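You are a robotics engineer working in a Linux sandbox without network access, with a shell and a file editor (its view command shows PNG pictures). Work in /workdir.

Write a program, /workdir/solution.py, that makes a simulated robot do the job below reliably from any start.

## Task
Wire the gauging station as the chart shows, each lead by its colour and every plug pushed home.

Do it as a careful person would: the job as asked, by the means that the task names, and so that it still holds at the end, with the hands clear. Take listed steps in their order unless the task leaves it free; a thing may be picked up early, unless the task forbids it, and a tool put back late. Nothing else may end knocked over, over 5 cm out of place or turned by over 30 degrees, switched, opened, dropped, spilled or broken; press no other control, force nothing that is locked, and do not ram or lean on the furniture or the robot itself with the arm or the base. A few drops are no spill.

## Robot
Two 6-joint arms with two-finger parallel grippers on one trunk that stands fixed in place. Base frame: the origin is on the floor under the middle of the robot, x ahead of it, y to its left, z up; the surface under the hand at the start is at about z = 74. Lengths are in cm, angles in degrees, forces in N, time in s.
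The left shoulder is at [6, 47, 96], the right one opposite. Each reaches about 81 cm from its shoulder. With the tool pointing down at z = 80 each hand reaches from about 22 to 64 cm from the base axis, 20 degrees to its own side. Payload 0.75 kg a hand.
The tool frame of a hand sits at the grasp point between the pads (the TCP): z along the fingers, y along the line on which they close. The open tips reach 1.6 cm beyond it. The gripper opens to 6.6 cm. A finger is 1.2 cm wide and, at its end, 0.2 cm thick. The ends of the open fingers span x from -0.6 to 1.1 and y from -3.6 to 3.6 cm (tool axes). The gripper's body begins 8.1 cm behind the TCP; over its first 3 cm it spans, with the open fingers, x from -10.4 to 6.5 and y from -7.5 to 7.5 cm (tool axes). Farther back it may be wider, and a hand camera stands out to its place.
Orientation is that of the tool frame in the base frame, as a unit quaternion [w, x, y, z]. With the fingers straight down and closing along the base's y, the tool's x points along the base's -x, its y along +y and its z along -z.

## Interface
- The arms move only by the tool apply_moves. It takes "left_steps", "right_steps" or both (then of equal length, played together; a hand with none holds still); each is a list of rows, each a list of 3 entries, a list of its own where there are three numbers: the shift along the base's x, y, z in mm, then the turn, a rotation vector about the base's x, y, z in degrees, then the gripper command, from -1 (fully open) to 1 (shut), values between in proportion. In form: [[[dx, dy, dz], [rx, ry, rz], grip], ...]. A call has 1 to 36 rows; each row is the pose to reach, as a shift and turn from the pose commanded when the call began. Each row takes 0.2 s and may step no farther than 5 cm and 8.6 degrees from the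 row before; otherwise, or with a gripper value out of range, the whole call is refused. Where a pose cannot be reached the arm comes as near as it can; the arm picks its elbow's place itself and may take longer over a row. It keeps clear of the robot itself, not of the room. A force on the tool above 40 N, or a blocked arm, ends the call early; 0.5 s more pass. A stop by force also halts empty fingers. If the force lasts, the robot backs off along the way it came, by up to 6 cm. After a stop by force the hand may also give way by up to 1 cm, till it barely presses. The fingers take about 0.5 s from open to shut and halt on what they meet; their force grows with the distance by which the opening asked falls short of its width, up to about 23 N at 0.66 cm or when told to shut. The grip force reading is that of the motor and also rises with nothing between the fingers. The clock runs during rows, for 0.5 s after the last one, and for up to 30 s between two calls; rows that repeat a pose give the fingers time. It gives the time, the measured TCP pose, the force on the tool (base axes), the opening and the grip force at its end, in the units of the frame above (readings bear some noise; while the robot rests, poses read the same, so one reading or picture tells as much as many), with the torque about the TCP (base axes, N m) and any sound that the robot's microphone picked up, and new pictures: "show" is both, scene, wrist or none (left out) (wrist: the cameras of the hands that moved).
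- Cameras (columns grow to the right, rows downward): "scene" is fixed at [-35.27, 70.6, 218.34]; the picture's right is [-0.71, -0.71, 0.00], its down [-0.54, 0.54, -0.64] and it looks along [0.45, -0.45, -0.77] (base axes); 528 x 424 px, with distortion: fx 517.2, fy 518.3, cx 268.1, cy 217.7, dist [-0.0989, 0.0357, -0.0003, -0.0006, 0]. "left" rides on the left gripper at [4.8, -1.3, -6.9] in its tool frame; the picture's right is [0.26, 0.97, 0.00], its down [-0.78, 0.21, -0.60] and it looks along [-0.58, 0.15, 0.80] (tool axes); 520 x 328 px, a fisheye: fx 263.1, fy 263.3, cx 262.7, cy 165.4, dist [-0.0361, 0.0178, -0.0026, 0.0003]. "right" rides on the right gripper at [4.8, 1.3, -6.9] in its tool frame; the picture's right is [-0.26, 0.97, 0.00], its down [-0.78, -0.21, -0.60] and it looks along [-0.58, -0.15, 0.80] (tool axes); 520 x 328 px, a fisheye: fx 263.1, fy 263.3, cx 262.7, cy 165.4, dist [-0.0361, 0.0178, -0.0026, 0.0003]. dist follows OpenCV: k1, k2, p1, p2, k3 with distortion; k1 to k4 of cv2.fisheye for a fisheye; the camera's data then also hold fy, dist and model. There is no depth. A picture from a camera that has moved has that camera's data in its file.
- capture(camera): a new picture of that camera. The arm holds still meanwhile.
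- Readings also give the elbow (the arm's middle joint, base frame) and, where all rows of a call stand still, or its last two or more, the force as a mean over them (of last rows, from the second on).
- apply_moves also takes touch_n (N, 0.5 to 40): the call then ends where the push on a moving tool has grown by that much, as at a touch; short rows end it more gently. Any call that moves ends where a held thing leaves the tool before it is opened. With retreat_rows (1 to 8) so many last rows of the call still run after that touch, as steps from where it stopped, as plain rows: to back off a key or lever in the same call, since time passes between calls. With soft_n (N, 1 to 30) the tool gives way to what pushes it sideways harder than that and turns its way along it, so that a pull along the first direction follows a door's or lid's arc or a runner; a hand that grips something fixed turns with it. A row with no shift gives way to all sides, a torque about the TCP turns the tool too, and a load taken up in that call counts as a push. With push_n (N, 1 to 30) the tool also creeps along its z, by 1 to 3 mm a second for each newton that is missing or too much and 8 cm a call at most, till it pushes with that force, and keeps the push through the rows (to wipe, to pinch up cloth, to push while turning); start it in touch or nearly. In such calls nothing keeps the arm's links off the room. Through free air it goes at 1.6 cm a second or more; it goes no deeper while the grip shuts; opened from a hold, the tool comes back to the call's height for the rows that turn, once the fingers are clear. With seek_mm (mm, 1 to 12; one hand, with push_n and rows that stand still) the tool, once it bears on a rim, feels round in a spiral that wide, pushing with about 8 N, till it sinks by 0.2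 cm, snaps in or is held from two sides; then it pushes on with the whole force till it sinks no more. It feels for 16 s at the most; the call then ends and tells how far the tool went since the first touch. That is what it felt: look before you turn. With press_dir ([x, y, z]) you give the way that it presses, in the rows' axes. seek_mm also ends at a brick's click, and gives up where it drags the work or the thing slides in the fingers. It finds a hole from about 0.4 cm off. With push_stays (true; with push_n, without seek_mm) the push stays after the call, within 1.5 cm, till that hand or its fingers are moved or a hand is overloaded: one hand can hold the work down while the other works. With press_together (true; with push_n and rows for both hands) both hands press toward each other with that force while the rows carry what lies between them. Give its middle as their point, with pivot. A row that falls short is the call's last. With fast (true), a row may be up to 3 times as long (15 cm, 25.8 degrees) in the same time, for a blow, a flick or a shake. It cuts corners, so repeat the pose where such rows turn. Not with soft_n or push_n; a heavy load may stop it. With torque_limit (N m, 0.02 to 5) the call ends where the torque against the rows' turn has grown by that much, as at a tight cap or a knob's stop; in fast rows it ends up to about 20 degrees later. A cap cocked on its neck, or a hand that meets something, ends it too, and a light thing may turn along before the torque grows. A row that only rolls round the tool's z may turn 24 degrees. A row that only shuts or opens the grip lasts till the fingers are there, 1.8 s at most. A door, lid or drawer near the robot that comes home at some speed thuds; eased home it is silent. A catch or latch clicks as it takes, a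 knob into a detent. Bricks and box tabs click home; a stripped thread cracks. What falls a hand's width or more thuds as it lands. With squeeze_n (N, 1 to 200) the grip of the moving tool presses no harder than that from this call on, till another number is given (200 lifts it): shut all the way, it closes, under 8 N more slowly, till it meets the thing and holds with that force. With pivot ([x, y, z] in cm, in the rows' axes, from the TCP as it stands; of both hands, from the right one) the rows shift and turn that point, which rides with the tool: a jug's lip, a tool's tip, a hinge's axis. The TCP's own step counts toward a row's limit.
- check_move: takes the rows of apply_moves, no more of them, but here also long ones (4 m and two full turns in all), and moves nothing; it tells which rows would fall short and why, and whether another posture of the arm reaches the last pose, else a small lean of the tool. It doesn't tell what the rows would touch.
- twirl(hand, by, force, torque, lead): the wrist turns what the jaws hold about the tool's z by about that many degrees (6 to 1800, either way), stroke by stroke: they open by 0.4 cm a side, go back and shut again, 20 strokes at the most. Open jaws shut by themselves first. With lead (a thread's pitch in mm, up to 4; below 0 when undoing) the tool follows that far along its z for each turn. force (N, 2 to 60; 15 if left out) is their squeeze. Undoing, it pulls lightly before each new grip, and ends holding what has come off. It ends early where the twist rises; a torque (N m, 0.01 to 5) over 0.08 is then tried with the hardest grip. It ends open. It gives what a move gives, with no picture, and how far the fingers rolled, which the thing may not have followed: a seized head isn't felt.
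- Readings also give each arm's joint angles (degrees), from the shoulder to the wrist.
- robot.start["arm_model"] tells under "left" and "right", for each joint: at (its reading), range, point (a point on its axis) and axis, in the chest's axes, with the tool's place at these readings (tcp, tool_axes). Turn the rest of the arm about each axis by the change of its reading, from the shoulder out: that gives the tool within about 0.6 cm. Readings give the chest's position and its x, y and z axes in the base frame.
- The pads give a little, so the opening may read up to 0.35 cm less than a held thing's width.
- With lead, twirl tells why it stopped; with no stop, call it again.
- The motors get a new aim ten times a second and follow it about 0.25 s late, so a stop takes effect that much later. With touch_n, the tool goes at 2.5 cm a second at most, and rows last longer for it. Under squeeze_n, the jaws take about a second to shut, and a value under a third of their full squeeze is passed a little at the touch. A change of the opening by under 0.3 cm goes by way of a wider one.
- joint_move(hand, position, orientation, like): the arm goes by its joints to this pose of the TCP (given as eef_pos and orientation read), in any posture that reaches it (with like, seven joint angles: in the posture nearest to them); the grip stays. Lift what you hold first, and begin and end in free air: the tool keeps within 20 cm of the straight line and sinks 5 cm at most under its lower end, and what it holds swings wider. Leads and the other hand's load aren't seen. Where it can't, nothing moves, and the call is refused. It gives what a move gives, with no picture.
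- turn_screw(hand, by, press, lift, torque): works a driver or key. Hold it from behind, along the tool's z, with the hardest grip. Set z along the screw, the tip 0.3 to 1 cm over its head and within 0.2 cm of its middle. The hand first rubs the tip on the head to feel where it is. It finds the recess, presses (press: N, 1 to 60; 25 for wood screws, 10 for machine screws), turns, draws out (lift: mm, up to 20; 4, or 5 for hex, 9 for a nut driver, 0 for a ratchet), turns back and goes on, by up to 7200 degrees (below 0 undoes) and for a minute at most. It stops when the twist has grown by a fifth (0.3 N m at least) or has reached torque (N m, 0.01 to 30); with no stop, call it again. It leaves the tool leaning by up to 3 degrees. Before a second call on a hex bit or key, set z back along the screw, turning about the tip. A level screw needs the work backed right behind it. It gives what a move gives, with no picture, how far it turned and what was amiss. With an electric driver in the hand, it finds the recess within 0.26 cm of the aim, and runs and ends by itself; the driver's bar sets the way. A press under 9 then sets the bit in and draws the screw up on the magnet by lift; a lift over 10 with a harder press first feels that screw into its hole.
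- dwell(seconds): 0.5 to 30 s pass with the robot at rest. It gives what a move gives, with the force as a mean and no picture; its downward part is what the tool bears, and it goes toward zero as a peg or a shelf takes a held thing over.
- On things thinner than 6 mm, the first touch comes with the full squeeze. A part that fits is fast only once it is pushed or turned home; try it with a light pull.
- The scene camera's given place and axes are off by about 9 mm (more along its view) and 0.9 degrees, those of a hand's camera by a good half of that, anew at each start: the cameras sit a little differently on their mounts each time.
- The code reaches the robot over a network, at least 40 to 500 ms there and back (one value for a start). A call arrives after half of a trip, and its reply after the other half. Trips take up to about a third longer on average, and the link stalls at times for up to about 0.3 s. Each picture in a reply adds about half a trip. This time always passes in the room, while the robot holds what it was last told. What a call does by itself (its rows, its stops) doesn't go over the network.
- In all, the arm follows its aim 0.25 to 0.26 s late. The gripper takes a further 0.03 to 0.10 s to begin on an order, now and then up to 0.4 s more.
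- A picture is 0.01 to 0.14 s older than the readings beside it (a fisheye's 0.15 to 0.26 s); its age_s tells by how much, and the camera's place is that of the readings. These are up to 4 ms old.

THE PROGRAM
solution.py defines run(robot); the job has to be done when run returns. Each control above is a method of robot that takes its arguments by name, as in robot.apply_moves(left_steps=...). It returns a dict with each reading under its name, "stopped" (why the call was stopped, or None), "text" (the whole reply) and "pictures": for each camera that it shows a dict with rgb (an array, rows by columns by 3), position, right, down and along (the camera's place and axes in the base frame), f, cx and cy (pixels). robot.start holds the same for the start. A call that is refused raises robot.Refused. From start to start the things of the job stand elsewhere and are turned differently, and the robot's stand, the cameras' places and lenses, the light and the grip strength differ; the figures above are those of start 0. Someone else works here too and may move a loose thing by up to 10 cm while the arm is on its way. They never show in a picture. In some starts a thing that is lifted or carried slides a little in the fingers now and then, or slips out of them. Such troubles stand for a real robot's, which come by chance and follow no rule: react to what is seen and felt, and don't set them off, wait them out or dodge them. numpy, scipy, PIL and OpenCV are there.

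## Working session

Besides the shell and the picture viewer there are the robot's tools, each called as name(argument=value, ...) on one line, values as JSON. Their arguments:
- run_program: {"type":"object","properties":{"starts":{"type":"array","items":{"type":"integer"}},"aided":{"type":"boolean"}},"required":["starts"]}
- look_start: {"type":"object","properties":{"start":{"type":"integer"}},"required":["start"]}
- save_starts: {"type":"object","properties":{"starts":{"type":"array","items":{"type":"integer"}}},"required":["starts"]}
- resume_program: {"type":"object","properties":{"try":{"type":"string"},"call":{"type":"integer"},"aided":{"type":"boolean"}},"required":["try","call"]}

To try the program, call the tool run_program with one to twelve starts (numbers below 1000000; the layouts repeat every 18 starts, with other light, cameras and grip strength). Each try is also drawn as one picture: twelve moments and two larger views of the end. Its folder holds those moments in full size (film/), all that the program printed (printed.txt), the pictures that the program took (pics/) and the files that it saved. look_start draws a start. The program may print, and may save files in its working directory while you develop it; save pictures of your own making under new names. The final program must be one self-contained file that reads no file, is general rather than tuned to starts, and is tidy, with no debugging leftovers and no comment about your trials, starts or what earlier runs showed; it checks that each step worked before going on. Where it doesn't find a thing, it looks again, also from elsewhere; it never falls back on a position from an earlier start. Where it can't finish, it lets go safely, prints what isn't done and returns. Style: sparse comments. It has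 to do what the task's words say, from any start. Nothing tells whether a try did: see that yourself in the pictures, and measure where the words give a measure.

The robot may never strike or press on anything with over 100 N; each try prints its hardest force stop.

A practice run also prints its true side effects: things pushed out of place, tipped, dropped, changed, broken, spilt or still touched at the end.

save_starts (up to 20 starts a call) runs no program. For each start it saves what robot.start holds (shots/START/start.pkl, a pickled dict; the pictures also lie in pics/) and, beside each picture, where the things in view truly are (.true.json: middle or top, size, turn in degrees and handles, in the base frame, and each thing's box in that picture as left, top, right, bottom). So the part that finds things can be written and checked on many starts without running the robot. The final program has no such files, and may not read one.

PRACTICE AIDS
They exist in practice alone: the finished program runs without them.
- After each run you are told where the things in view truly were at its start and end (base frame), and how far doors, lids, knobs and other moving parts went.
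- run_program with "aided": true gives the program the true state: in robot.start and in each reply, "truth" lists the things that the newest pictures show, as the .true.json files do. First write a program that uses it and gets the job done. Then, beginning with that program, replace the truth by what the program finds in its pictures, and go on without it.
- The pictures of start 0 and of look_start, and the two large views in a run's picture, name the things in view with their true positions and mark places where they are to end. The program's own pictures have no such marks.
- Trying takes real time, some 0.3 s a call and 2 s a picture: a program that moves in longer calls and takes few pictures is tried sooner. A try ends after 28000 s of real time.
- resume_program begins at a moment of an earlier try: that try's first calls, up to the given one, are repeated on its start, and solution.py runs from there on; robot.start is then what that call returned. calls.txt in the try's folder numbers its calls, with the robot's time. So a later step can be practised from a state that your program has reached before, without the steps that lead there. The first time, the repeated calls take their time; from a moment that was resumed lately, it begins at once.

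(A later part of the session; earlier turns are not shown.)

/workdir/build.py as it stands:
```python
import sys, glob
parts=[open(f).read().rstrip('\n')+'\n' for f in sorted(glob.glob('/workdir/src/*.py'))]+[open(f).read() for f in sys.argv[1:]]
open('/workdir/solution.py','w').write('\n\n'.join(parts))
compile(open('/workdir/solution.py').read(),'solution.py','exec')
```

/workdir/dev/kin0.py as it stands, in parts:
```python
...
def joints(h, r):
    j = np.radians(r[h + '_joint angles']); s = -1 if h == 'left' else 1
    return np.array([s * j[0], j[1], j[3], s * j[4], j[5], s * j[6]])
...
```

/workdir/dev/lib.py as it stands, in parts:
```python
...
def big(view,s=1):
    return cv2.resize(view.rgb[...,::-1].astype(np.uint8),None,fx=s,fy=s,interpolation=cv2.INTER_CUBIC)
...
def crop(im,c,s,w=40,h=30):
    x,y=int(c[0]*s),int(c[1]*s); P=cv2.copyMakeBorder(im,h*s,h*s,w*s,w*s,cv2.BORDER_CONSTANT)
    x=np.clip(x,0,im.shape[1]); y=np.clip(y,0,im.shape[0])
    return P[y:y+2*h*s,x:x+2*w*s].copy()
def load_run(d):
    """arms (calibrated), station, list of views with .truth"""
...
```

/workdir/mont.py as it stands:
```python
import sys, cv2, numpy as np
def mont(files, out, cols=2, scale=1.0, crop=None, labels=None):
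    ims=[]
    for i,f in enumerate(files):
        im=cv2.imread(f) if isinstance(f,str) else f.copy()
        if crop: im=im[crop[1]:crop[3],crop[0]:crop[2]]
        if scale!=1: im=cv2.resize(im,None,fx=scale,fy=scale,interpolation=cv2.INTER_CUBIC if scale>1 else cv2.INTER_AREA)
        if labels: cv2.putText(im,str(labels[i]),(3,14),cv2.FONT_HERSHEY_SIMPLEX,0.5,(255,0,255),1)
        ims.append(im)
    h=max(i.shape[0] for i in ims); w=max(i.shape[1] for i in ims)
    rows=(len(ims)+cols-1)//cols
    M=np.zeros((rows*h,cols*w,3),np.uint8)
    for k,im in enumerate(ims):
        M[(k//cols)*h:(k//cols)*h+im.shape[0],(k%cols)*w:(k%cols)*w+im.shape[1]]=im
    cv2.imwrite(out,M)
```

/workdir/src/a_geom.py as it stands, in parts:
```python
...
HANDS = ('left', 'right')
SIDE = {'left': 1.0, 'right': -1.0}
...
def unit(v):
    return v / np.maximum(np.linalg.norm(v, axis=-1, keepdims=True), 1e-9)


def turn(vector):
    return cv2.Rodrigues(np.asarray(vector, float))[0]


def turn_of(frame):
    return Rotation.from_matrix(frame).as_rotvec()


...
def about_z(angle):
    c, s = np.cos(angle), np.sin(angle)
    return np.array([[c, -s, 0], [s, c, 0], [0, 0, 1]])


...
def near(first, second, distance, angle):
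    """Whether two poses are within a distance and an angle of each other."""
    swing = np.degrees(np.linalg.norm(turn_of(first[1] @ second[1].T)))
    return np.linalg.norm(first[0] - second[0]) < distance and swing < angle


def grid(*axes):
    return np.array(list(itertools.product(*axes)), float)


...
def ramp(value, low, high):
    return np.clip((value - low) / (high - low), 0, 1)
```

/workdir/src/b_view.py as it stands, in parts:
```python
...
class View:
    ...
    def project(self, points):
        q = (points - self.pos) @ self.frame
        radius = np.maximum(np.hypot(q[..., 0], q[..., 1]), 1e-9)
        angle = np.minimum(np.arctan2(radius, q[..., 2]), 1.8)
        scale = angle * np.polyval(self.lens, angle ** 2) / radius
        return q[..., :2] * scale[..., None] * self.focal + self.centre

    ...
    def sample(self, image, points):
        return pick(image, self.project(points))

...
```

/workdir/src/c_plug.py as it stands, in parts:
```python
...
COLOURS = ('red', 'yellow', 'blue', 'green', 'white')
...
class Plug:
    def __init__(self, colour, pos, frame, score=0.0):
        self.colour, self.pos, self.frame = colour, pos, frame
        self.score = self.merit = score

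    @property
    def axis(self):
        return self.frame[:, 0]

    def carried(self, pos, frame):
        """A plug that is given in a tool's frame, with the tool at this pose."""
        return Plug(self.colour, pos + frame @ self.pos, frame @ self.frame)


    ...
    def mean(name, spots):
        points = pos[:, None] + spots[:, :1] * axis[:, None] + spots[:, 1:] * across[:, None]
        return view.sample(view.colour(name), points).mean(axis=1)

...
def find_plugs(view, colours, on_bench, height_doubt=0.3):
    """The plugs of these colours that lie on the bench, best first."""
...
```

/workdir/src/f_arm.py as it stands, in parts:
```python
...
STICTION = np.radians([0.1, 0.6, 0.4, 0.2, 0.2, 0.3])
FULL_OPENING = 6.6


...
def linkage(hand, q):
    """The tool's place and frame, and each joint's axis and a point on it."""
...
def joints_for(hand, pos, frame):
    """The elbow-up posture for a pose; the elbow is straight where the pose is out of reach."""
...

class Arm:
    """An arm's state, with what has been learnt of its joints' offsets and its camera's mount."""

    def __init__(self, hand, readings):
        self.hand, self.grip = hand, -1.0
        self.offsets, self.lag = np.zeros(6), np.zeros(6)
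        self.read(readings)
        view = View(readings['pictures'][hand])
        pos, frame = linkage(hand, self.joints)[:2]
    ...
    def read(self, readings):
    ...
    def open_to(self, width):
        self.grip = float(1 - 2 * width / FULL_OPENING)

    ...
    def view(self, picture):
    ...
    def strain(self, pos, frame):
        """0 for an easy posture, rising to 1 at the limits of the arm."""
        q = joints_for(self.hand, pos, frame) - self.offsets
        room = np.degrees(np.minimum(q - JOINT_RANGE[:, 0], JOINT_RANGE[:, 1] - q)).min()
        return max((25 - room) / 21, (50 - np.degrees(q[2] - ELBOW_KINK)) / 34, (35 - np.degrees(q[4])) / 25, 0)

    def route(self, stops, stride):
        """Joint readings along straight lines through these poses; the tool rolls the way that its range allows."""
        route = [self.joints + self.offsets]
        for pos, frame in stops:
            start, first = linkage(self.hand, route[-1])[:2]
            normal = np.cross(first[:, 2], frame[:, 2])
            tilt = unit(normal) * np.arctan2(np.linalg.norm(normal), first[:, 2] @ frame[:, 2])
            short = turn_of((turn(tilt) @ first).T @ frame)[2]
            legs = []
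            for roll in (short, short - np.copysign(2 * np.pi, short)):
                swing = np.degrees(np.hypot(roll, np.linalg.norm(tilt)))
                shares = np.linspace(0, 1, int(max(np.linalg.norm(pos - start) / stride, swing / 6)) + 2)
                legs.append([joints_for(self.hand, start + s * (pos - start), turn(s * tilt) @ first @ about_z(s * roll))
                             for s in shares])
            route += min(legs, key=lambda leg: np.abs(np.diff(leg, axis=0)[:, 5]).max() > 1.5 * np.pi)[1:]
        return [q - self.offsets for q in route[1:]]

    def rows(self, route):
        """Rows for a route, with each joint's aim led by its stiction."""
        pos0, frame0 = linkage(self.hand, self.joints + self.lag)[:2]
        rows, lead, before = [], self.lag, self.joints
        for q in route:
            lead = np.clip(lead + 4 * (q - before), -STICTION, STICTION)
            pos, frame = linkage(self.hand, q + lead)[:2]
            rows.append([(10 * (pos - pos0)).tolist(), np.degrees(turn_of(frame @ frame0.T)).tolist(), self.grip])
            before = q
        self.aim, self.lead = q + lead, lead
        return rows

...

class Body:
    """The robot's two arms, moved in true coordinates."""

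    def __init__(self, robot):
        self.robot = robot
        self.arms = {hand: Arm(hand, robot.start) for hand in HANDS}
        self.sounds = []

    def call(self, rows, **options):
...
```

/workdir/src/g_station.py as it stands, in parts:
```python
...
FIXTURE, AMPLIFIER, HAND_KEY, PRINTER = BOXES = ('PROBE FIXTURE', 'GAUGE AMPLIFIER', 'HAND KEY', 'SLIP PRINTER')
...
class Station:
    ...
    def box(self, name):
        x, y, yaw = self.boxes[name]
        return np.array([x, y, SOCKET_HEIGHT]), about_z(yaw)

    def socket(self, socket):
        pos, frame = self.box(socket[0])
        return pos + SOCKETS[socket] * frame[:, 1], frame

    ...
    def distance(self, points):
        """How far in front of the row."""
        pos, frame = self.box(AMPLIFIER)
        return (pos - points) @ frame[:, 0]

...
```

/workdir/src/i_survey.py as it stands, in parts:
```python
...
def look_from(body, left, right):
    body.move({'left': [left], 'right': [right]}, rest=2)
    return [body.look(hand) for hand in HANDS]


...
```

View /workdir/v/a.png

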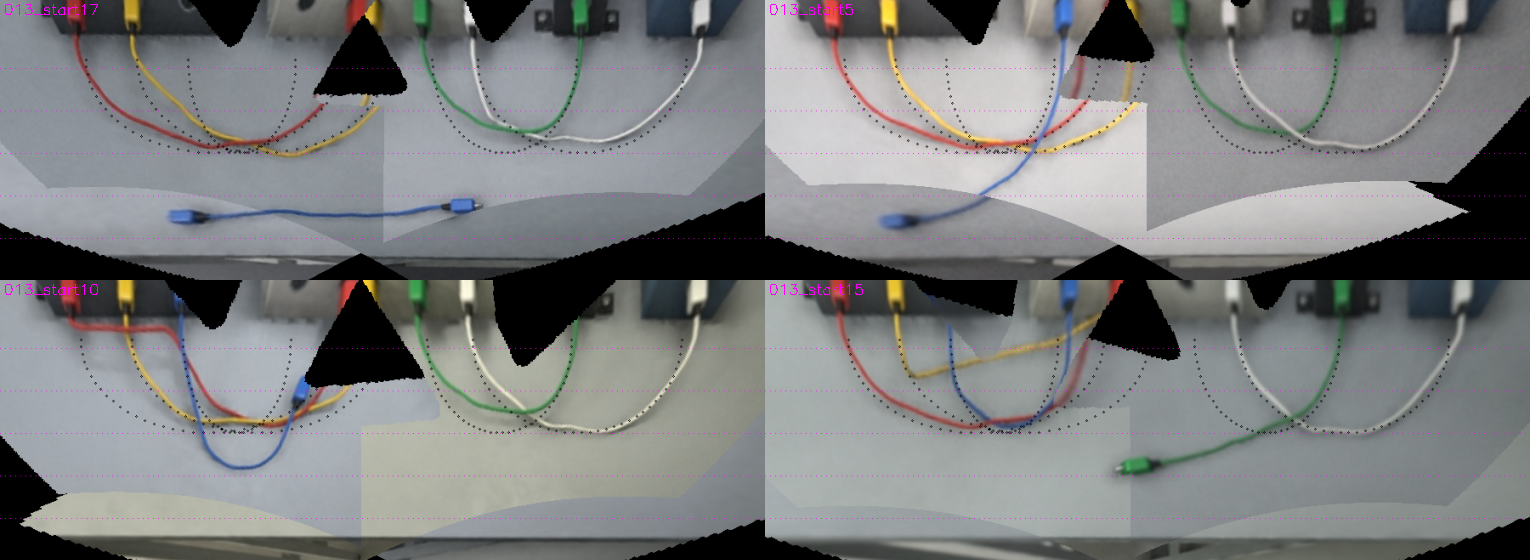

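```bash
cd /workdir && ls shots | tr '\n' ' '; grep -n "def plugs_truth" -A14 dev/cam0.py; cat > dev/c9.py <<'E'
from lib import *
W={'red':[(FIXTURE,'A'),(AMPLIFIER,'2')],'yellow':[(FIXTURE,'B'),(AMPLIFIER,'3')],'blue':[(FIXTURE,'C'),(AMPLIFIER,'1')],'green':[(AMPLIFIER,'KEY'),(HAND_KEY,'KEY')],'white':[(AMPLIFIER,'PRINT'),(PRINTER,'DATA')]}
for s in range(18):
    f=sorted(glob.glob(f'runs/01[13]_start{s}/cal.pkl')+glob.glob(f'runs/0[01][0789]_start{s}/cal.pkl'))
    if not f: print(s,'-'); continue
    st=Station(pickle.load(open(f[-1],'rb'))[0])
    T={}
    for c in ['scene','left','right']:
        for t in json.load(open(f'/workdir/shots/{s}/pics/000_{c}.true.json'))['things']:
            if t['name'].endswith(' plug'): T[tuple(t['centre'])]=t['name'].split()[0]
    P={c:[np.array(p) for p in T if T[p]==c] for c in COLOURS}
    def loop(c):
        a,b=(st.socket(k)[0] for k in W[c]); t=np.linspace(0,np.pi,40)[:,None]
        return ((a+b)/2+(a-b)/2*np.cos(t)-(3+11*np.sin(t))*X)[:,:2]
    D={(a,b):[np.linalg.norm(loop(a)-p[:2],axis=1).min() for p in P[b]] for a in COLOURS for b in COLOURS}
    def cost(o): return sum(d<3 for i,a in enumerate(o) for b in o[i+1:] for d in D[a,b])
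    nf=sorted(COLOURS,key=lambda c:min([st.distance(p) for p in P[c]] or [99]))
    best=min(itertools.permutations(nf),key=cost)
    print(s,len(T),''.join(c[0] for c in nf),cost(nf),''.join(c[0] for c in best),cost(best),' '.join(c[0]+':'+','.join('(%d %d)'%(st.distance(p),p[1]-st.box(AMPLIFIER)[0][1]) for p in P[c]) for c in nf))
E
python3 dev/c9.py
```

```text
0 1 10 11 12 13 14 15 16 17 2 3 4 5 6 7 8 9 39:def plugs_truth(things):
40-    out = []
41-    for t in things:
42-        if t['name'].endswith('plug'):
43-            c = np.array(t['centre']); col = t['name'].split()[0]
44-            L = [l for l in things if l['name'] == col + ' lead']
45-            d = None
46-            if L:
47-                ends = np.array(L[0]['corners']); e = ends[np.argmin(np.linalg.norm(ends - c, axis=1))]
48-                if abs(np.linalg.norm(c - e) - 2.3) < 0.25: d = (c - e) / np.linalg.norm(c - e)
49-            out.append((col, c, d, t))
50-    return out
0 10 gyrwb 1 yrgwb 0 g:(3 12),(16 -16) y:(18 25),(3 -16) r:(15 35),(13 -9) w:(16 8),(13 -31) b:(19 29),(22 -2)
1 10 rwybg 4 rybgw 3 r:(2 23),(4 -21) w:(4 7),(13 -32) y:(9 36),(6 -7) b:(19 16),(11 -14) g:(14 6),(15 -25)
2 10 ywrgb 1 wrygb 0 y:(2 30),(3 -14) w:(4 9),(10 -31) r:(11 23),(7 -21) g:(15 -2),(14 -35) b:(20 32),(19 0)
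3 -
4 -
5 10 wyrgb 4 rgywb 1 w:(10 11),(3 -29) y:(4 32),(4 -12) r:(14 21),(5 -22) g:(15 13),(12 -19) b:(21 22),(24 -10)
6 10 ygwrb 3 wrybg 1 y:(11 36),(5 -7) g:(15 0),(6 -32) w:(7 21),(12 -19) r:(13 20),(22 -23) b:(17 19),(15 -12)
7 10 ywrgb 3 wrgyb 2 y:(5 26),(6 -18) w:(8 17),(9 -23) r:(18 36),(12 -7) g:(15 15),(13 -17) b:(16 30),(20 -2)
8 -
9 10 wyrgb 1 wyrgb 1 w:(4 4),(12 -35) y:(6 39),(7 -5) r:(14 27),(12 -17) g:(22 16),(18 -15) b:(20 23),(23 -9)
10 10 wyrbg 2 wybrg 1 w:(2 2),(4 -38) y:(5 38),(5 -6) r:(16 26),(6 -17) b:(9 31),(13 0) g:(18 13),(15 -19)
11 10 wrgyb 1 wrygb 0 w:(4 11),(13 -27) r:(14 23),(5 -20) g:(17 0),(6 -30) y:(15 30),(15 -14) b:(19 20),(22 -12)
12 10 rywgb 2 wrygb 0 r:(2 23),(3 -21) y:(14 38),(5 -5) w:(13 17),(12 -23) g:(17 2),(19 -30) b:(22 21),(21 -10)
13 10 ygwrb 2 ywrgb 1 y:(4 33),(2 -10) g:(12 3),(4 -27) w:(10 14),(10 -26) r:(12 37),(13 -7) b:(22 19),(22 -13)
14 -
15 10 wyrbg 4 rbygw 1 w:(2 14),(9 -25) y:(15 22),(4 -20) r:(8 27),(13 -16) b:(14 33),(11 1) g:(17 6),(15 -26)
16 10 rywgb 2 yrgwb 0 r:(2 21),(2 -23) y:(5 38),(4 -6) w:(17 24),(8 -16) g:(17 7),(16 -25) b:(19 32),(20 0)
17 10 wyrgb 1 wyrgb 1 w:(3 8),(9 -32) y:(6 30),(5 -14) r:(14 37),(8 -6) g:(17 17),(14 -15) b:(22 24),(21 -8)
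```

```bash
cd /workdir && cp -r src src_013 && python3 - <<'E'
import re
p='src/f_arm.py'; s=open(p).read()
s=s.replace("""FULL_OPENING = 6.6
""","""STIFFNESS = np.array([6500, 21500, 35000, 2300, 9000, 1000])  # N cm per radian
FULL_OPENING = 6.6
""")
a=s.index("class Arm:")
s=s[:a]+'''def straight_leg(hand, q, pos, frame, stride):
    """Postures along a straight line to a pose; the tool rolls the way that its range allows."""
    start, first = linkage(hand, q)[:2]
    normal = np.cross(first[:, 2], frame[:, 2])
    tilt = unit(normal) * np.arctan2(np.linalg.norm(normal), first[:, 2] @ frame[:, 2])
    short = turn_of((turn(tilt) @ first).T @ frame)[2]
    legs = []
    for roll in (short, short - np.copysign(2 * np.pi, short)):
        swing = np.degrees(np.hypot(roll, np.linalg.norm(tilt)))
        shares = np.linspace(0, 1, int(max(np.linalg.norm(pos - start) / stride, swing / 6)) + 2)
        legs.append(np.array([joints_for(hand, start + s * (pos - start), turn(s * tilt) @ first @ about_z(s * roll))
                              for s in shares]))
    return min(legs, key=lambda leg: np.abs(np.diff(leg[:, 5])).max() > 1.5 * np.pi)


def joint_leg(hand, q, goal, stride):
    """Postures along a straight line in the joints."""
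    for count in itertools.count(2):
        leg = np.linspace(q, goal, count)
        poses = [linkage(hand, posture)[:2] for posture in leg]
        if all(near(a, b, stride, 6) for a, b in zip(poses, poses[1:])) and np.abs(leg[1] - q).max() < 0.2:
            return leg


'''+s[a:]
a=s.index("    def route(self"); b=s.index("    def rows(self")
s=s[:a]+'''    def eased(self, pos, frame):
        """The pose itself or, where the wrist would be too straight, one nearer the bench's middle."""
        poses = [(pos + k * np.array([1, -2 * SIDE[self.hand], 0]), frame) for k in range(6)]
        return min(poses, key=lambda pose: max(self.strain(*pose), 0.6))

    def route(self, stops, stride):
        """Joint readings through these poses, straight unless the wrist would flip on the way."""
        route = [self.joints + self.offsets]
        for pos, frame in stops:
            leg = straight_leg(self.hand, route[-1], pos, frame, stride)
            if leg[:, 4].min() < np.radians(15) or np.abs(np.diff(leg, axis=0)).max() > np.radians(25):
                leg = joint_leg(self.hand, route[-1], leg[-1], stride)
            route += list(leg[1:])
        return [q - self.offsets for q in route[1:]] or [self.joints]

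    def levers(self):
        """How the fingertips move with each joint."""
        pos, frame, axes, pivots = linkage(self.hand, self.joints + self.offsets)
        return np.cross(axes, pos + frame[:, 2] - pivots)

    def slide(self, way):
        """How the fingertips slide along a wall for each cm that they are sent into it."""
        give = self.levers().T @ (self.levers() @ way / STIFFNESS)
        return way - give / (give @ way)

'''+s[b:]
a=s.index("    def rows(self"); b=s.index("class Body")
s=s[:a]+'''    def rows(self, route, forces=()):
        """Rows for a route. Each joint's aim is led by its stiction, and by what it yields to the row's force."""
        pos0, frame0 = linkage(self.hand, self.joints + self.lag)[:2]
        rows, lead, before = [], self.lag, self.joints
        for q, force in itertools.zip_longest(route, forces, fillvalue=np.zeros(3)):
            lead = np.clip(lead + 4 * (q - before), -STICTION, STICTION)
            self.aim, self.lead, before = q + lead + self.levers() @ force / STIFFNESS, lead, q
            pos, frame = linkage(self.hand, self.aim)[:2]
            rows.append([(10 * (pos - pos0)).tolist(), np.degrees(turn_of(frame @ frame0.T)).tolist(), self.grip])
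        return rows

    def arrive(self, readings, completed, touching):
        before = self.joints
        self.read(readings)
        self.lag = (self.aim - self.joints) * completed
        if completed and not touching:
            slid = ramp(np.abs(self.joints - before), np.radians(0.5), np.radians(2))
            self.lag = (1 - slid) * np.clip(self.lag, -STICTION, STICTION) + slid * self.lead


class Body:
    """The robot's two arms, moved in true coordinates, and its ear for the sockets' latches."""

    def __init__(self, robot):
        self.robot = robot
        self.arms = {hand: Arm(hand, robot.start) for hand in HANDS}
        self.latched = 0

    def listen(self, reply):
        heard = ' '.join(re.findall(r'^heard: (.*)', reply['text'], re.MULTILINE))
        self.latched += heard.count('snap') - heard.count('pop')
        return reply

    def call(self, rows, touching=False):
        reply = self.listen(self.robot.apply_moves(**{hand + '_steps': steps for hand, steps in rows.items()}))
        completed = not reply['stopped'] and 'out of reach' not in reply['text']
        for hand in rows:
            self.arms[hand].arrive(reply, completed, touching)
        return completed

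    def move(self, stops, stride=2.7, rest=1):
        """Takes each hand through its list of poses; False if something stopped it."""
        routes = {hand: self.arms[hand].route(poses, stride) for hand, poses in stops.items()}
        count = max(map(len, routes.values())) + rest
        return all(self.call({hand: self.arms[hand].rows([route[min(k, len(route) - 1)] for k in part])
                              for hand, route in routes.items()})
                   for part in np.array_split(range(count), -(-count // 27)))

    def push(self, hand, stops, force):
        """Takes a hand through its poses against something, leans on that with a force and eases off."""
        arm = self.arms[hand]
        route = arm.route(stops, 0.3)
        steps = int(np.linalg.norm(force) / 4) + 1
        shares = np.r_[np.zeros(len(route) - 1), np.linspace(0, 1, steps + 1)[1:], np.ones(4), np.linspace(1, 0, steps + 1)[1:]]
        route += route[-1:] * (len(shares) - len(route))
        return self.call({hand: arm.rows(route, np.outer(shares, force))}, touching=True)

    def set_opening(self, hand, width):
        self.arms[hand].open_to(width)
        return self.move({hand: []}, rest=3)

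    def look(self, hand):
        return self.arms[hand].view(self.listen(self.robot.capture(camera=hand))['pictures'][hand])
'''
open(p,'w').write(s)
p='src/i_survey.py'; s=open(p).read()
s=s.replace("""    body.move({'left': [left], 'right': [right]}, rest=2)
""","""    for arm in body.arms.values():
        arm.open_to(FULL_OPENING)
    body.move({hand: [body.arms[hand].eased(*pose)] for hand, pose in zip(HANDS, (left, right))}, rest=2)
""")
open(p,'w').write(s)
E
cat > dev/exp11.py <<'E'
import pickle
np.set_printoptions(precision=2, suppress=True, linewidth=200)
def run(robot):
    S, L = pickle.load(open('/workdir/runs/013_start15/log.pkl', 'rb')); boxes, cal = pickle.load(open('/workdir/runs/013_start15/cal.pkl', 'rb'))
    class R:
        start = S
        def apply_moves(s, **k): s.last = robot.apply_moves(**k); return s.last
    rb = R(); body = Body(rb)
    h = 'left'; arm = body.arms[h]; arm.offsets, arm.mount = cal[h]; arm.read(robot.start); arm.grip = 1.0
    F = Station(boxes).box(AMPLIFIER)[1]; way = F[:, 0]
    p0, f0 = arm.pose
    tipl = (np.array([51.3, 3.7, 78]) - F @ [0.38, 0.08, 0.14] - p0) @ f0
    arm.lag = STICTION * np.sign(joints_for(h, p0 + 0.3 * F[:, 0], f0) - arm.offsets - arm.joints)
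    def pose(gap, y, z): return p0 + F @ [0.38 - gap, y + 0.08, z + 0.14], f0
    def tip(): p, f = arm.pose; return (p + f @ tipl - [51.3, 3.7, 78]) @ F
    def state(tag):
        t = min((t for t in rb.last['truth'] if t['name'] == 'blue plug'), key=lambda t: t['centre'][1])
        print(tag, tip(), t['centre'], t['tilt'], body.latched, rb.last['left_wrist_force'], (rb.last['stopped'] or '')[25:70], np.degrees(arm.lag).round(1))
    aim = -0.15 * (arm.slide(way) @ F)[1:]; print(aim)
    for rep in range(2):
        body.move({h: [pose(3.8, -1, 0)]}, 0.8); state('back')
        for g in (2.2, 1.2, 0.6, 0.25): body.move({h: [pose(g, *aim)]}, 0.6); state(g)
        body.push(h, [pose(0.1, *aim), pose(-0.45, *aim)], 1.5 * way); state('enter')
        n = body.latched
        for f in (3, 6, 9, 12, 15, 18) if rep == 0 else (14,):
            ok = body.push(h, [(arm.pose[0] + (1.0 - tip()[0]) * way, f0)], f * way); state(f'F{f}')
            if not ok: break
        if rep == 0:
            for f in (3, 6, 9, 12, 15, 18):
                body.push(h, [], -f * way); state(f'pull{f}')
                if body.latched == n: break
    body.set_opening(h, 2.5); state('open')
E
python3 build.py dev/exp11.py
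```

```text
(no output)
```

resume_program(try="013_start15", call=169, aided=true)

```text
start 15: the program ran to its end; ended at 435 s after 25 calls; force stops 0; side effects: none; picture: runs/018_start15/film.png
truly, at the start (base frame, cm): red lead middle [40.0, -1.6, 74.3]; red plug middle [42.3, 20.6, 74.7], turned 65.0 degrees; red plug middle [37.0, -23.8, 74.7], turned -77.0 degrees; yellow lead middle [42.0, -5.7, 74.4]; yellow plug middle [35.4, 15.7, 74.8], turned 109.0 degrees; yellow plug middle [46.7, -27.7, 74.7], turned -40.0 degrees; blue lead middle [38.0, 10.2, 74.4]; blue plug middle [36.9, 26.6, 74.7], turned 6.0 degrees; blue plug middle [40.0, -6.2, 75.0], turned 6.0 degrees; green lead middle [34.8, -17.6, 74.3]; green plug middle [33.8, -1.1, 74.7], turned 112.0 degrees; green plug middle [35.8, -34.0, 74.7], turned -54.0 degrees; white lead middle [44.7, -12.5, 74.4]; white plug middle [48.4, 7.5, 74.7], turned 48.0 degrees; white plug middle [41.1, -32.5, 74.7], turned -124.0 degrees
truly, at the end (base frame, cm): red lead middle [41.3, 13.4, 75.7]; red plug middle [50.1, 28.5, 78.0], turned -92.0 degrees; red plug middle [50.1, -1.6, 78.0], turned -91.0 degrees; yellow lead middle [46.8, 7.5, 76.0]; yellow plug middle [50.0, 22.4, 77.9], turned 136.0 degrees; yellow plug middle [50.1, -7.0, 78.0], turned -87.0 degrees; blue lead middle [39.9, 11.4, 75.3]; blue plug middle [38.3, 26.7, 74.7], turned 134.0 degrees; blue plug middle [50.0, 3.8, 77.9], turned 122.0 degrees; green lead middle [35.0, -17.5, 74.3]; green plug middle [33.5, -1.1, 74.7], turned 105.0 degrees; green plug middle [35.8, -33.9, 74.7], turned -97.0 degrees; white lead middle [41.2, -30.0, 75.9]; white plug middle [50.1, -17.8, 78.0], turned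 92.0 degrees; white plug middle [50.1, -42.5, 78.0], turned 90.0 degrees; wiring chart middle [79.0, 3.7, 92.3], turned -81.0 degrees
[0.11 0.03]
back [-3.82 -0.93 -0.7 ] [45.3, 2.9, 77.4] 89 0 [10.2, -15.8, -7.4]  [-0.1 -0.6  0.4  0.2 -0.2 -0.3]
2.2 [-2.15  0.14  0.05] [47.0, 3.9, 78.1] 89 0 [11.3, -15.0, -7.2]  [ 0.1 -0.6  0.4 -0.1 -0.2  0.3]
1.2 [-1.19 -0.16  0.8 ] [48.0, 3.6, 78.9] 90 0 [-9.3, 12.6, 2.7]  [ 0.1  0.6 -0.4 -0.1  0.2  0.3]
0.6 [-0.64  0.28 -0.03] [48.5, 4.0, 78.1] 90 0 [-9.6, 12.1, 2.6]  [ 0.1  0.6 -0.4 -0.2  0.2  0.3]
0.25 [-0.18  0.09  0.11] [49.0, 3.9, 78.2] 89 0 [-10.1, 12.8, 2.4]  [ 0.   0.6 -0.3  0.   0.1  0.1]
enter [ 0.21  0.04 -0.04] [49.4, 3.8, 78.1] 88 0 [-4.3, 4.8, 4.0]  [ 0.4  0.5 -0.2 -0.2 -0.3  0.8]
F3 [ 0.79  0.02 -0.08] [49.9, 3.8, 78.1] 88 0 [-15.6, 17.9, 8.4]  [ 0.4  0.4 -0.  -0.2 -0.8  1. ]
F6 [ 0.92  0.   -0.07] [50.1, 3.8, 78.1] 88 1 [-2.1, -1.2, 6.9]  [ 0.3  0.1  0.5 -0.4 -0.7  0.6]
F9 [ 0.92  0.01 -0.07] [50.1, 3.8, 78.1] 88 1 [-6.3, 6.5, 1.2]  [ 0.2 -0.3  0.6 -0.1 -0.7  0. ]
F12 [ 0.93  0.01 -0.07] [50.1, 3.8, 78.0] 89 1 [-2.8, 3.4, 0.1]  [ 0.3 -0.7  0.5 -0.1 -0.5 -0. ]
F15 [ 0.93  0.   -0.06] [50.1, 3.8, 78.0] 89 1 [1.8, -4.6, 0.1]  [ 0.3 -0.7  0.6 -0.5 -0.6  0.3]
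F18 [ 0.94 -0.   -0.07] [50.1, 3.8, 78.0] 89 1 [0.6, -1.7, 0.8]  [ 0.2 -0.6  0.4 -0.6 -0.3  0.1]
pull3 [ 0.92  0.   -0.07] [50.1, 3.8, 78.1] 88 1 [2.1, -3.2, -1.1]  [ 0.  -0.6  0.4  0.3 -0.3  0.2]
pull6 [ 0.92 -0.   -0.07] [50.0, 3.8, 78.0] 89 1 [7.4, -10.1, 0.5]  [ 0.1 -0.5  0.2 -0.1  0.   0.6]
pull9 [ 0.81  0.03 -0.08] [49.9, 3.8, 78.1] 88 1 [1.3, -2.3, -1.5]  [ 0.1 -0.4  0.1  0.2 -0.1  0.8]
pull12 [ 0.59  0.03 -0.09] [49.7, 3.7, 78.1] 88 1 [-5.7, 6.1, 0.5]  [ 0.1 -0.3  0.1  1.  -0.4  0.3]
pull15 [-0.02 -0.45 -0.15] [49.1, 3.3, 78.0] 93 0 [-11.8, 12.7, -0.1]  [ 0.7 -0.3  0.1  0.6 -0.4  0.5]
back [-3.79 -0.74 -0.73] [45.4, 3.0, 77.4] 94 0 [11.8, -17.2, -8.1]  [-0.1 -0.6  0.4  0.2 -0.2 -0.3]
2.2 [-2.43  0.24 -0.27] [46.7, 4.0, 77.8] 94 0 [1.1, -1.9, -6.9]  [ 0.1 -0.6  0.1 -0.  -0.2  0.3]
1.2 [-0.98 -0.3   0.96] [48.2, 3.5, 79.1] 95 0 [-10.6, 12.9, 2.3]  [ 0.1  0.6 -0.4 -0.2 -0.1  0.3]
0.6 [-0.69  0.2   0.06] [48.5, 4.0, 78.2] 95 0 [-8.1, 9.7, 4.1]  [ 0.1  0.6 -0.4 -0.2  0.1  0.3]
0.25 [-0.28  0.01  0.02] [48.9, 3.8, 78.2] 94 0 [-11.0, 12.8, 1.3]  [ 0.   0.6 -0.4  0.   0.2  0. ]
enter [ 0.19  0.02 -0.24] [49.3, 3.8, 77.9] 92 0 [-10.6, 11.6, 2.6]  [ 0.3  0.5 -0.6 -0.1  0.3  0.2]
F14 [ 0.91 -0.   -0.25] [50.0, 3.8, 77.9] 93 1 [-1.5, -1.2, 6.4]  [ 0.4  0.5 -0.5 -1.   0.   0.8]
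open [ 1.14  0.3  -0.32] [50.0, 3.8, 77.9] 93 1 [-7.9, 8.6, 3.7]  [-0.1  0.5 -0.4  0.2  0.1 -0. ]
```

```bash
cd /workdir && python3 - <<'E'
p='src/c_plug.py'; s=open(p).read()
s=s.replace('''    def carried(self, pos, frame):''','''    @property
    def ahead(self):
        return unit(self.axis * [1, 1, 0])

    def shifted(self, distance):
        return Plug(self.colour, self.pos + distance * self.ahead, self.frame)

    def carried(self, pos, frame):''')
s+='''

def crossing(view, plug):
    """Where along a plug another lead seems to pass over it, and that lead's slope; None if none does."""
    lines = grid(np.arange(-2.7, 2.8, 0.15), np.radians(np.arange(-60, 61, 10)))
    middles = plug.pos + Z + lines[:, :1] * plug.ahead
    along = np.cos(lines[:, 1:]) * np.cross(Z, plug.ahead) + np.sin(lines[:, 1:]) * plug.ahead
    run = np.linspace(-1.5, 1.5, 13)
    points = middles[:, None] + run[:, None] * along[:, None]
    beside = 0.7 * np.cross(along, Z)[:, None]
    seen = view.sample(view.free, points) > 0.99
    scores = np.zeros(len(lines))
    for colour in set(COLOURS) - {plug.colour}:
        on, before, behind = (view.sample(view.colour(colour), points + k * beside) for k in (0, 1, -1))
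        ridge = (on - 0.5 * (before + behind)) * seen
        shares = [ridge[:, part].sum(1) / np.maximum(seen[:, part].sum(1), least)
                  for part, least in ((np.abs(run) < 0.6, 3), (np.abs(run) < 2, 9))]
        scores = np.maximum(scores, np.minimum(*shares))
    place, angle = lines[scores > scores.max() - 0.05].mean(axis=0)
    crossing.score = scores.max()
    return (place, np.tan(angle)) if scores.max() > 0.55 else None
'''
open(p,'w').write(s)
E
cat > dev/c10.py <<'E'
from lib import *
R=[]
for d in sys.argv[1:]:
    arms,st,V=load_run(d); col=None
    for l in open(d+'/events.txt'):
        if 'STEP' in l: col=l.split()[2]
        if ' hover' in l and 'NOT' not in l:
            v=next(v for v in V if v.call==int(l.split()[0]))
            P=find_plugs(v,[col],st.on_bench)
            if not P: continue
            p=min(P,key=lambda p:np.linalg.norm(p.pos-v.tool[0])); c=crossing(v,p)
            R.append((crossing.score,c,d[14:]+':'+str(v.call),crop(big(v,1),v.project(p.pos),1,90,70)[::-1,::-1]))
R.sort(key=lambda r:-r[0]); print(len(R),[round(r[0],2) for r in R[:30]])
mont([r[3] for r in R[:16]],'v/a.png',8,1.05,labels=['%.2f '%r[0]+('%.1f %.1f'%r[1] if r[1] else '') for r in R[:16]]); print([r[2] for r in R[:16]])
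E
python3 dev/c10.py runs/013_start{0,5,10,13,15,17}
```

```text
81 [np.float64(1.0), np.float64(1.0), np.float64(1.0), np.float64(1.0), np.float64(1.0), np.float64(0.85), np.float64(0.75), np.float64(0.69), np.float64(0.64), np.float64(0.6), np.float64(0.6), np.float64(0.52), np.float64(0.5), np.float64(0.39), np.float64(0.38), np.float64(0.37), np.float64(0.36), np.float64(0.33), np.float64(0.33), np.float64(0.3), np.float64(0.28), np.float64(0.28), np.float64(0.27), np.float64(0.26), np.float64(0.26), np.float64(0.25), np.float64(0.24), np.float64(0.23), np.float64(0.23), np.float64(0.23)]
['0:81', '5:173', '13:75', '15:96', '10:221', '0:295', '10:138', '0:361', '10:156', '0:320', '0:104', '0:257', '0:129', '13:270', '0:21', '0:231']
```

View /workdir/v/a.png

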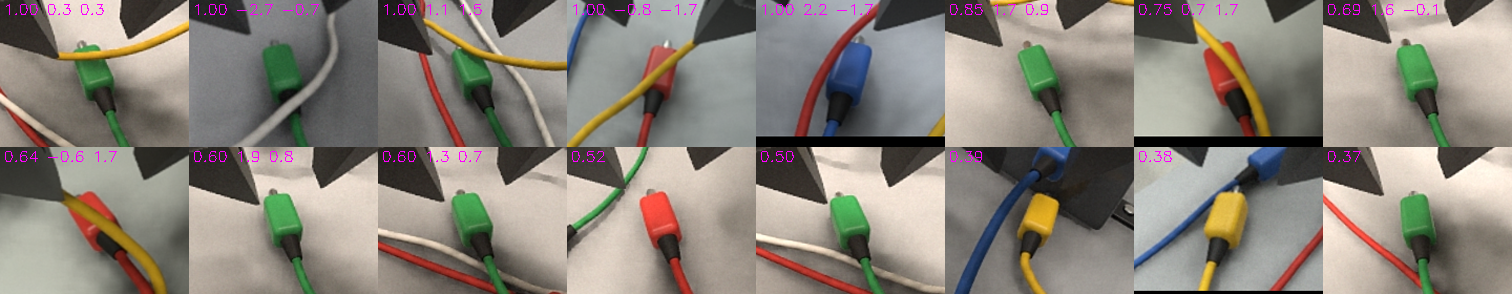

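```bash
cd /workdir && ls -la . src dev runs | head -120 && wc -l src/*.py && cat build.py
```

```text
.:
total 120
drwxr-xr-x 10 agent agent  4096 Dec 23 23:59 .
drwxr-xr-x 22 root  root   4096 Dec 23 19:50 ..
-rw-r--r--  1 agent agent   270 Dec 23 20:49 build.py
drwxr-xr-x  2 agent agent  4096 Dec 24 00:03 dev
-rw-r--r--  1 agent agent   782 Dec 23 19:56 mont.py
drwxr-xr-x  2 agent agent  4096 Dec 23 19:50 pics
drwxr-xr-x 40 agent agent  4096 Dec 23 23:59 runs
drwxr-xr-x 20 agent agent  4096 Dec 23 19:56 shots
-rw-r--r--  1 agent agent 72386 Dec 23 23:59 solution.py
drwxr-xr-x  2 agent agent  4096 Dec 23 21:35 src
drwxr-xr-x  2 agent agent  4096 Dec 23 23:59 src_013
drwxr-xr-x  3 agent agent  4096 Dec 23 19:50 start0
drwxr-xr-x  2 agent agent  4096 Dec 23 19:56 v

dev:
total 37640
drwxr-xr-x  2 agent agent     4096 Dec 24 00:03 .
drwxr-xr-x 10 agent agent     4096 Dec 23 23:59 ..
-rw-r--r--  1 agent agent      778 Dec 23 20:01 a1.py
-rw-r--r--  1 agent agent     1536 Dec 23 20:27 a10.py
-rw-r--r--  1 agent agent     1365 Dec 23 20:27 a11.py
-rw-r--r--  1 agent agent      347 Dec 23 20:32 a12.py
-rw-r--r--  1 agent agent     1179 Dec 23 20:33 a13.py
-rw-r--r--  1 agent agent     2382 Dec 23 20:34 a14.py
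-rw-r--r--  1 agent agent     2468 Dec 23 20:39 a15.py
-rw-r--r--  1 agent agent     2542 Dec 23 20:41 a16.py
-rw-r--r--  1 agent agent      456 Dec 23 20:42 a17.py
-rw-r--r--  1 agent agent     1220 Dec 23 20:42 a18.py
-rw-r--r--  1 agent agent     1913 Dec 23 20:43 a19.py
-rw-r--r--  1 agent agent      804 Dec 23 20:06 a2.py
-rw-r--r--  1 agent agent      901 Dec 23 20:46 a20.py
-rw-r--r--  1 agent agent     1535 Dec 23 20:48 a21.py
-rw-r--r--  1 agent agent      273 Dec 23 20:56 a22.py
-rw-r--r--  1 agent agent     1071 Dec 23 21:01 a23.py
-rw-r--r--  1 agent agent      733 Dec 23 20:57 a24.py
-rw-r--r--  1 agent agent      863 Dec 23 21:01 a25.py
-rw-r--r--  1 agent agent      999 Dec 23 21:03 a26.py
-rw-r--r--  1 agent agent      554 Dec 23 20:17 a3.py
-rw-r--r--  1 agent agent      551 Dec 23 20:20 a4.py
-rw-r--r--  1 agent agent      329 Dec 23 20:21 a5.py
-rw-r--r--  1 agent agent      500 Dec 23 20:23 a6.py
-rw-r--r--  1 agent agent      532 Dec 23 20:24 a7.py
-rw-r--r--  1 agent agent     1630 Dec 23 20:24 a8.py
-rw-r--r--  1 agent agent     3436 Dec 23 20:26 a9.py
-rw-r--r--  1 agent agent     1152 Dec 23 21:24 b1.py
-rw-r--r--  1 agent agent      893 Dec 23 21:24 b2.py
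-rw-r--r--  1 agent agent      678 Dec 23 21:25 b3.py
-rw-r--r--  1 agent agent      583 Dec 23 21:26 b4.py
-rw-r--r--  1 agent agent     1215 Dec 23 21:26 b5.py
-rw-r--r--  1 agent agent     1729 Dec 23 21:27 b6.py
-rw-r--r--  1 agent agent     1932 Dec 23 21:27 b7.py
-rw-r--r--  1 agent agent      617 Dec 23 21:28 b8.py
-rw-r--r--  1 agent agent      787 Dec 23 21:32 b9.py
-rw-r--r--  1 agent agent     1636 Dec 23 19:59 base0.py
-rw-r--r--  1 agent agent     1288 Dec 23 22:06 c1.py
-rw-r--r--  1 agent agent      765 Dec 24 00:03 c10.py
-rw-r--r--  1 agent agent     1316 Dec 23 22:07 c2.py
-rw-r--r--  1 agent agent     1060 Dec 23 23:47 c3.py
-rw-r--r--  1 agent agent      864 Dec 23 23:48 c4.py
-rw-r--r--  1 agent agent      524 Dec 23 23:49 c5.py
-rw-r--r--  1 agent agent     1680 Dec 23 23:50 c6.py
-rw-r--r--  1 agent agent      507 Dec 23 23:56 c7.py
-rw-r--r--  1 agent agent     1081 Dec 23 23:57 c8.py
-rw-r--r--  1 agent agent     1427 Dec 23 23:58 c9.py
-rw-r--r--  1 agent agent      534 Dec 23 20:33 cal4.py
-rw-r--r--  1 agent agent     2463 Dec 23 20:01 cam0.py
-rw-r--r--  1 agent agent 25436288 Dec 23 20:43 chart.npy
-rw-r--r--  1 agent agent     2487 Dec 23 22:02 ev.py
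-rw-r--r--  1 agent agent     1082 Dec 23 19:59 exp1.py
-rw-r--r--  1 agent agent     1009 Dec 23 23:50 exp10.py
-rw-r--r--  1 agent agent     1925 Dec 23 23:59 exp11.py
-rw-r--r--  1 agent agent     1084 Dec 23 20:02 exp2.py
-rw-r--r--  1 agent agent     1038 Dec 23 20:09 exp3.py
-rw-r--r--  1 agent agent     2131 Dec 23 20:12 exp4.py
-rw-r--r--  1 agent agent      947 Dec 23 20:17 exp5.py
-rw-r--r--  1 agent agent      718 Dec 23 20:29 exp6.py
-rw-r--r--  1 agent agent     2162 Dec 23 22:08 exp7.py
-rw-r--r--  1 agent agent     1584 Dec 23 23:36 exp8.py
-rw-r--r--  1 agent agent     1327 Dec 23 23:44 exp9.py
-rw-r--r--  1 agent agent 11424128 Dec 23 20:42 face.npy
-rw-r--r--  1 agent agent      376 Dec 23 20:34 finger.npy
-rw-r--r--  1 agent agent      456 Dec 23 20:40 finger2.npy
-rw-r--r--  1 agent agent     1366 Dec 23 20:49 hook0.py
-rw-r--r--  1 agent agent     1576 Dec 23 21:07 hook1.py
-rw-r--r--  1 agent agent     3753 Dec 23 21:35 hook2.py
-rw-r--r--  1 agent agent     1528 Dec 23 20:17 kin0.py
-rw-r--r--  1 agent agent     1723 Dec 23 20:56 lib.py
-rw-r--r--  1 agent agent  1043547 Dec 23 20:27 obs.pkl
-rw-r--r--  1 agent agent      554 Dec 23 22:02 show.py
-rw-r--r--  1 agent agent      564 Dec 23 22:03 show2.py
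-rw-r--r--  1 agent agent   336957 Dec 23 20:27 tiles.pkl

runs:
total 160
drwxr-xr-x 40 agent agent 4096 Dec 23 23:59 .
drwxr-xr-x 10 agent agent 4096 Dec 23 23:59 ..
drwxr-xr-x  3 agent agent 4096 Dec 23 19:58 002_start7
drwxr-xr-x  4 agent agent 4096 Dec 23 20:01 003_start0
drwxr-xr-x  4 agent agent 4096 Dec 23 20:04 004_start0
drwxr-xr-x  4 agent agent 4096 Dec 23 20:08 005_start0
drwxr-xr-x  4 agent agent 4096 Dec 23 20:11 006_start0
drwxr-xr-x  4 agent agent 4096 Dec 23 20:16 007_start0
drwxr-xr-x  4 agent agent 4096 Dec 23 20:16 007_start14
drwxr-xr-x  4 agent agent 4096 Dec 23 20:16 007_start4
drwxr-xr-x  4 agent agent 4096 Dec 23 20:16 007_start8
drwxr-xr-x  4 agent agent 4096 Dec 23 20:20 008_start0
drwxr-xr-x  4 agent agent 4096 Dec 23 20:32 009_start4
drwxr-xr-x  4 agent agent 4096 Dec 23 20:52 010_start12
drwxr-xr-x  4 agent agent 4096 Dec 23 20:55 011_start1
drwxr-xr-x  4 agent agent 4096 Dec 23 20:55 011_start10
drwxr-xr-x  4 agent agent 4096 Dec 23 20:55 011_start11
drwxr-xr-x  4 agent agent 4096 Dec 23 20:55 011_start13
drwxr-xr-x  4 agent agent 4096 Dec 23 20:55 011_start15
drwxr-xr-x  4 agent agent 4096 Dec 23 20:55 011_start16
drwxr-xr-x  4 agent agent 4096 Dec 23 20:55 011_start2
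drwxr-xr-x  4 agent agent 4096 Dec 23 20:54 011_start3
drwxr-xr-x  4 agent agent 4096 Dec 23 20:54 011_start5
drwxr-xr-x  4 agent agent 4096 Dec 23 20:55 011_start6
   74 src/a_geom.py
  115 src/b_view.py
  176 src/c_plug.py
   67 src/d_socket.py
   56 src/e_finger.py
  206 src/f_arm.py
  192 src/g_station.py
   88 src/h_chart.py
   89 src/i_survey.py
  134 src/j_plan.py
  158 src/k_hand.py
  136 src/l_job.py
 1491 total
import sys, glob
parts=[open(f).read().rstrip('\n')+'\n' for f in sorted(glob.glob('/workdir/src/*.py'))]+[open(f).read() for f in sys.argv[1:]]
open('/workdir/solution.py','w').write('\n\n'.join(parts))
compile(open('/workdir/solution.py').read(),'solution.py','exec')
```

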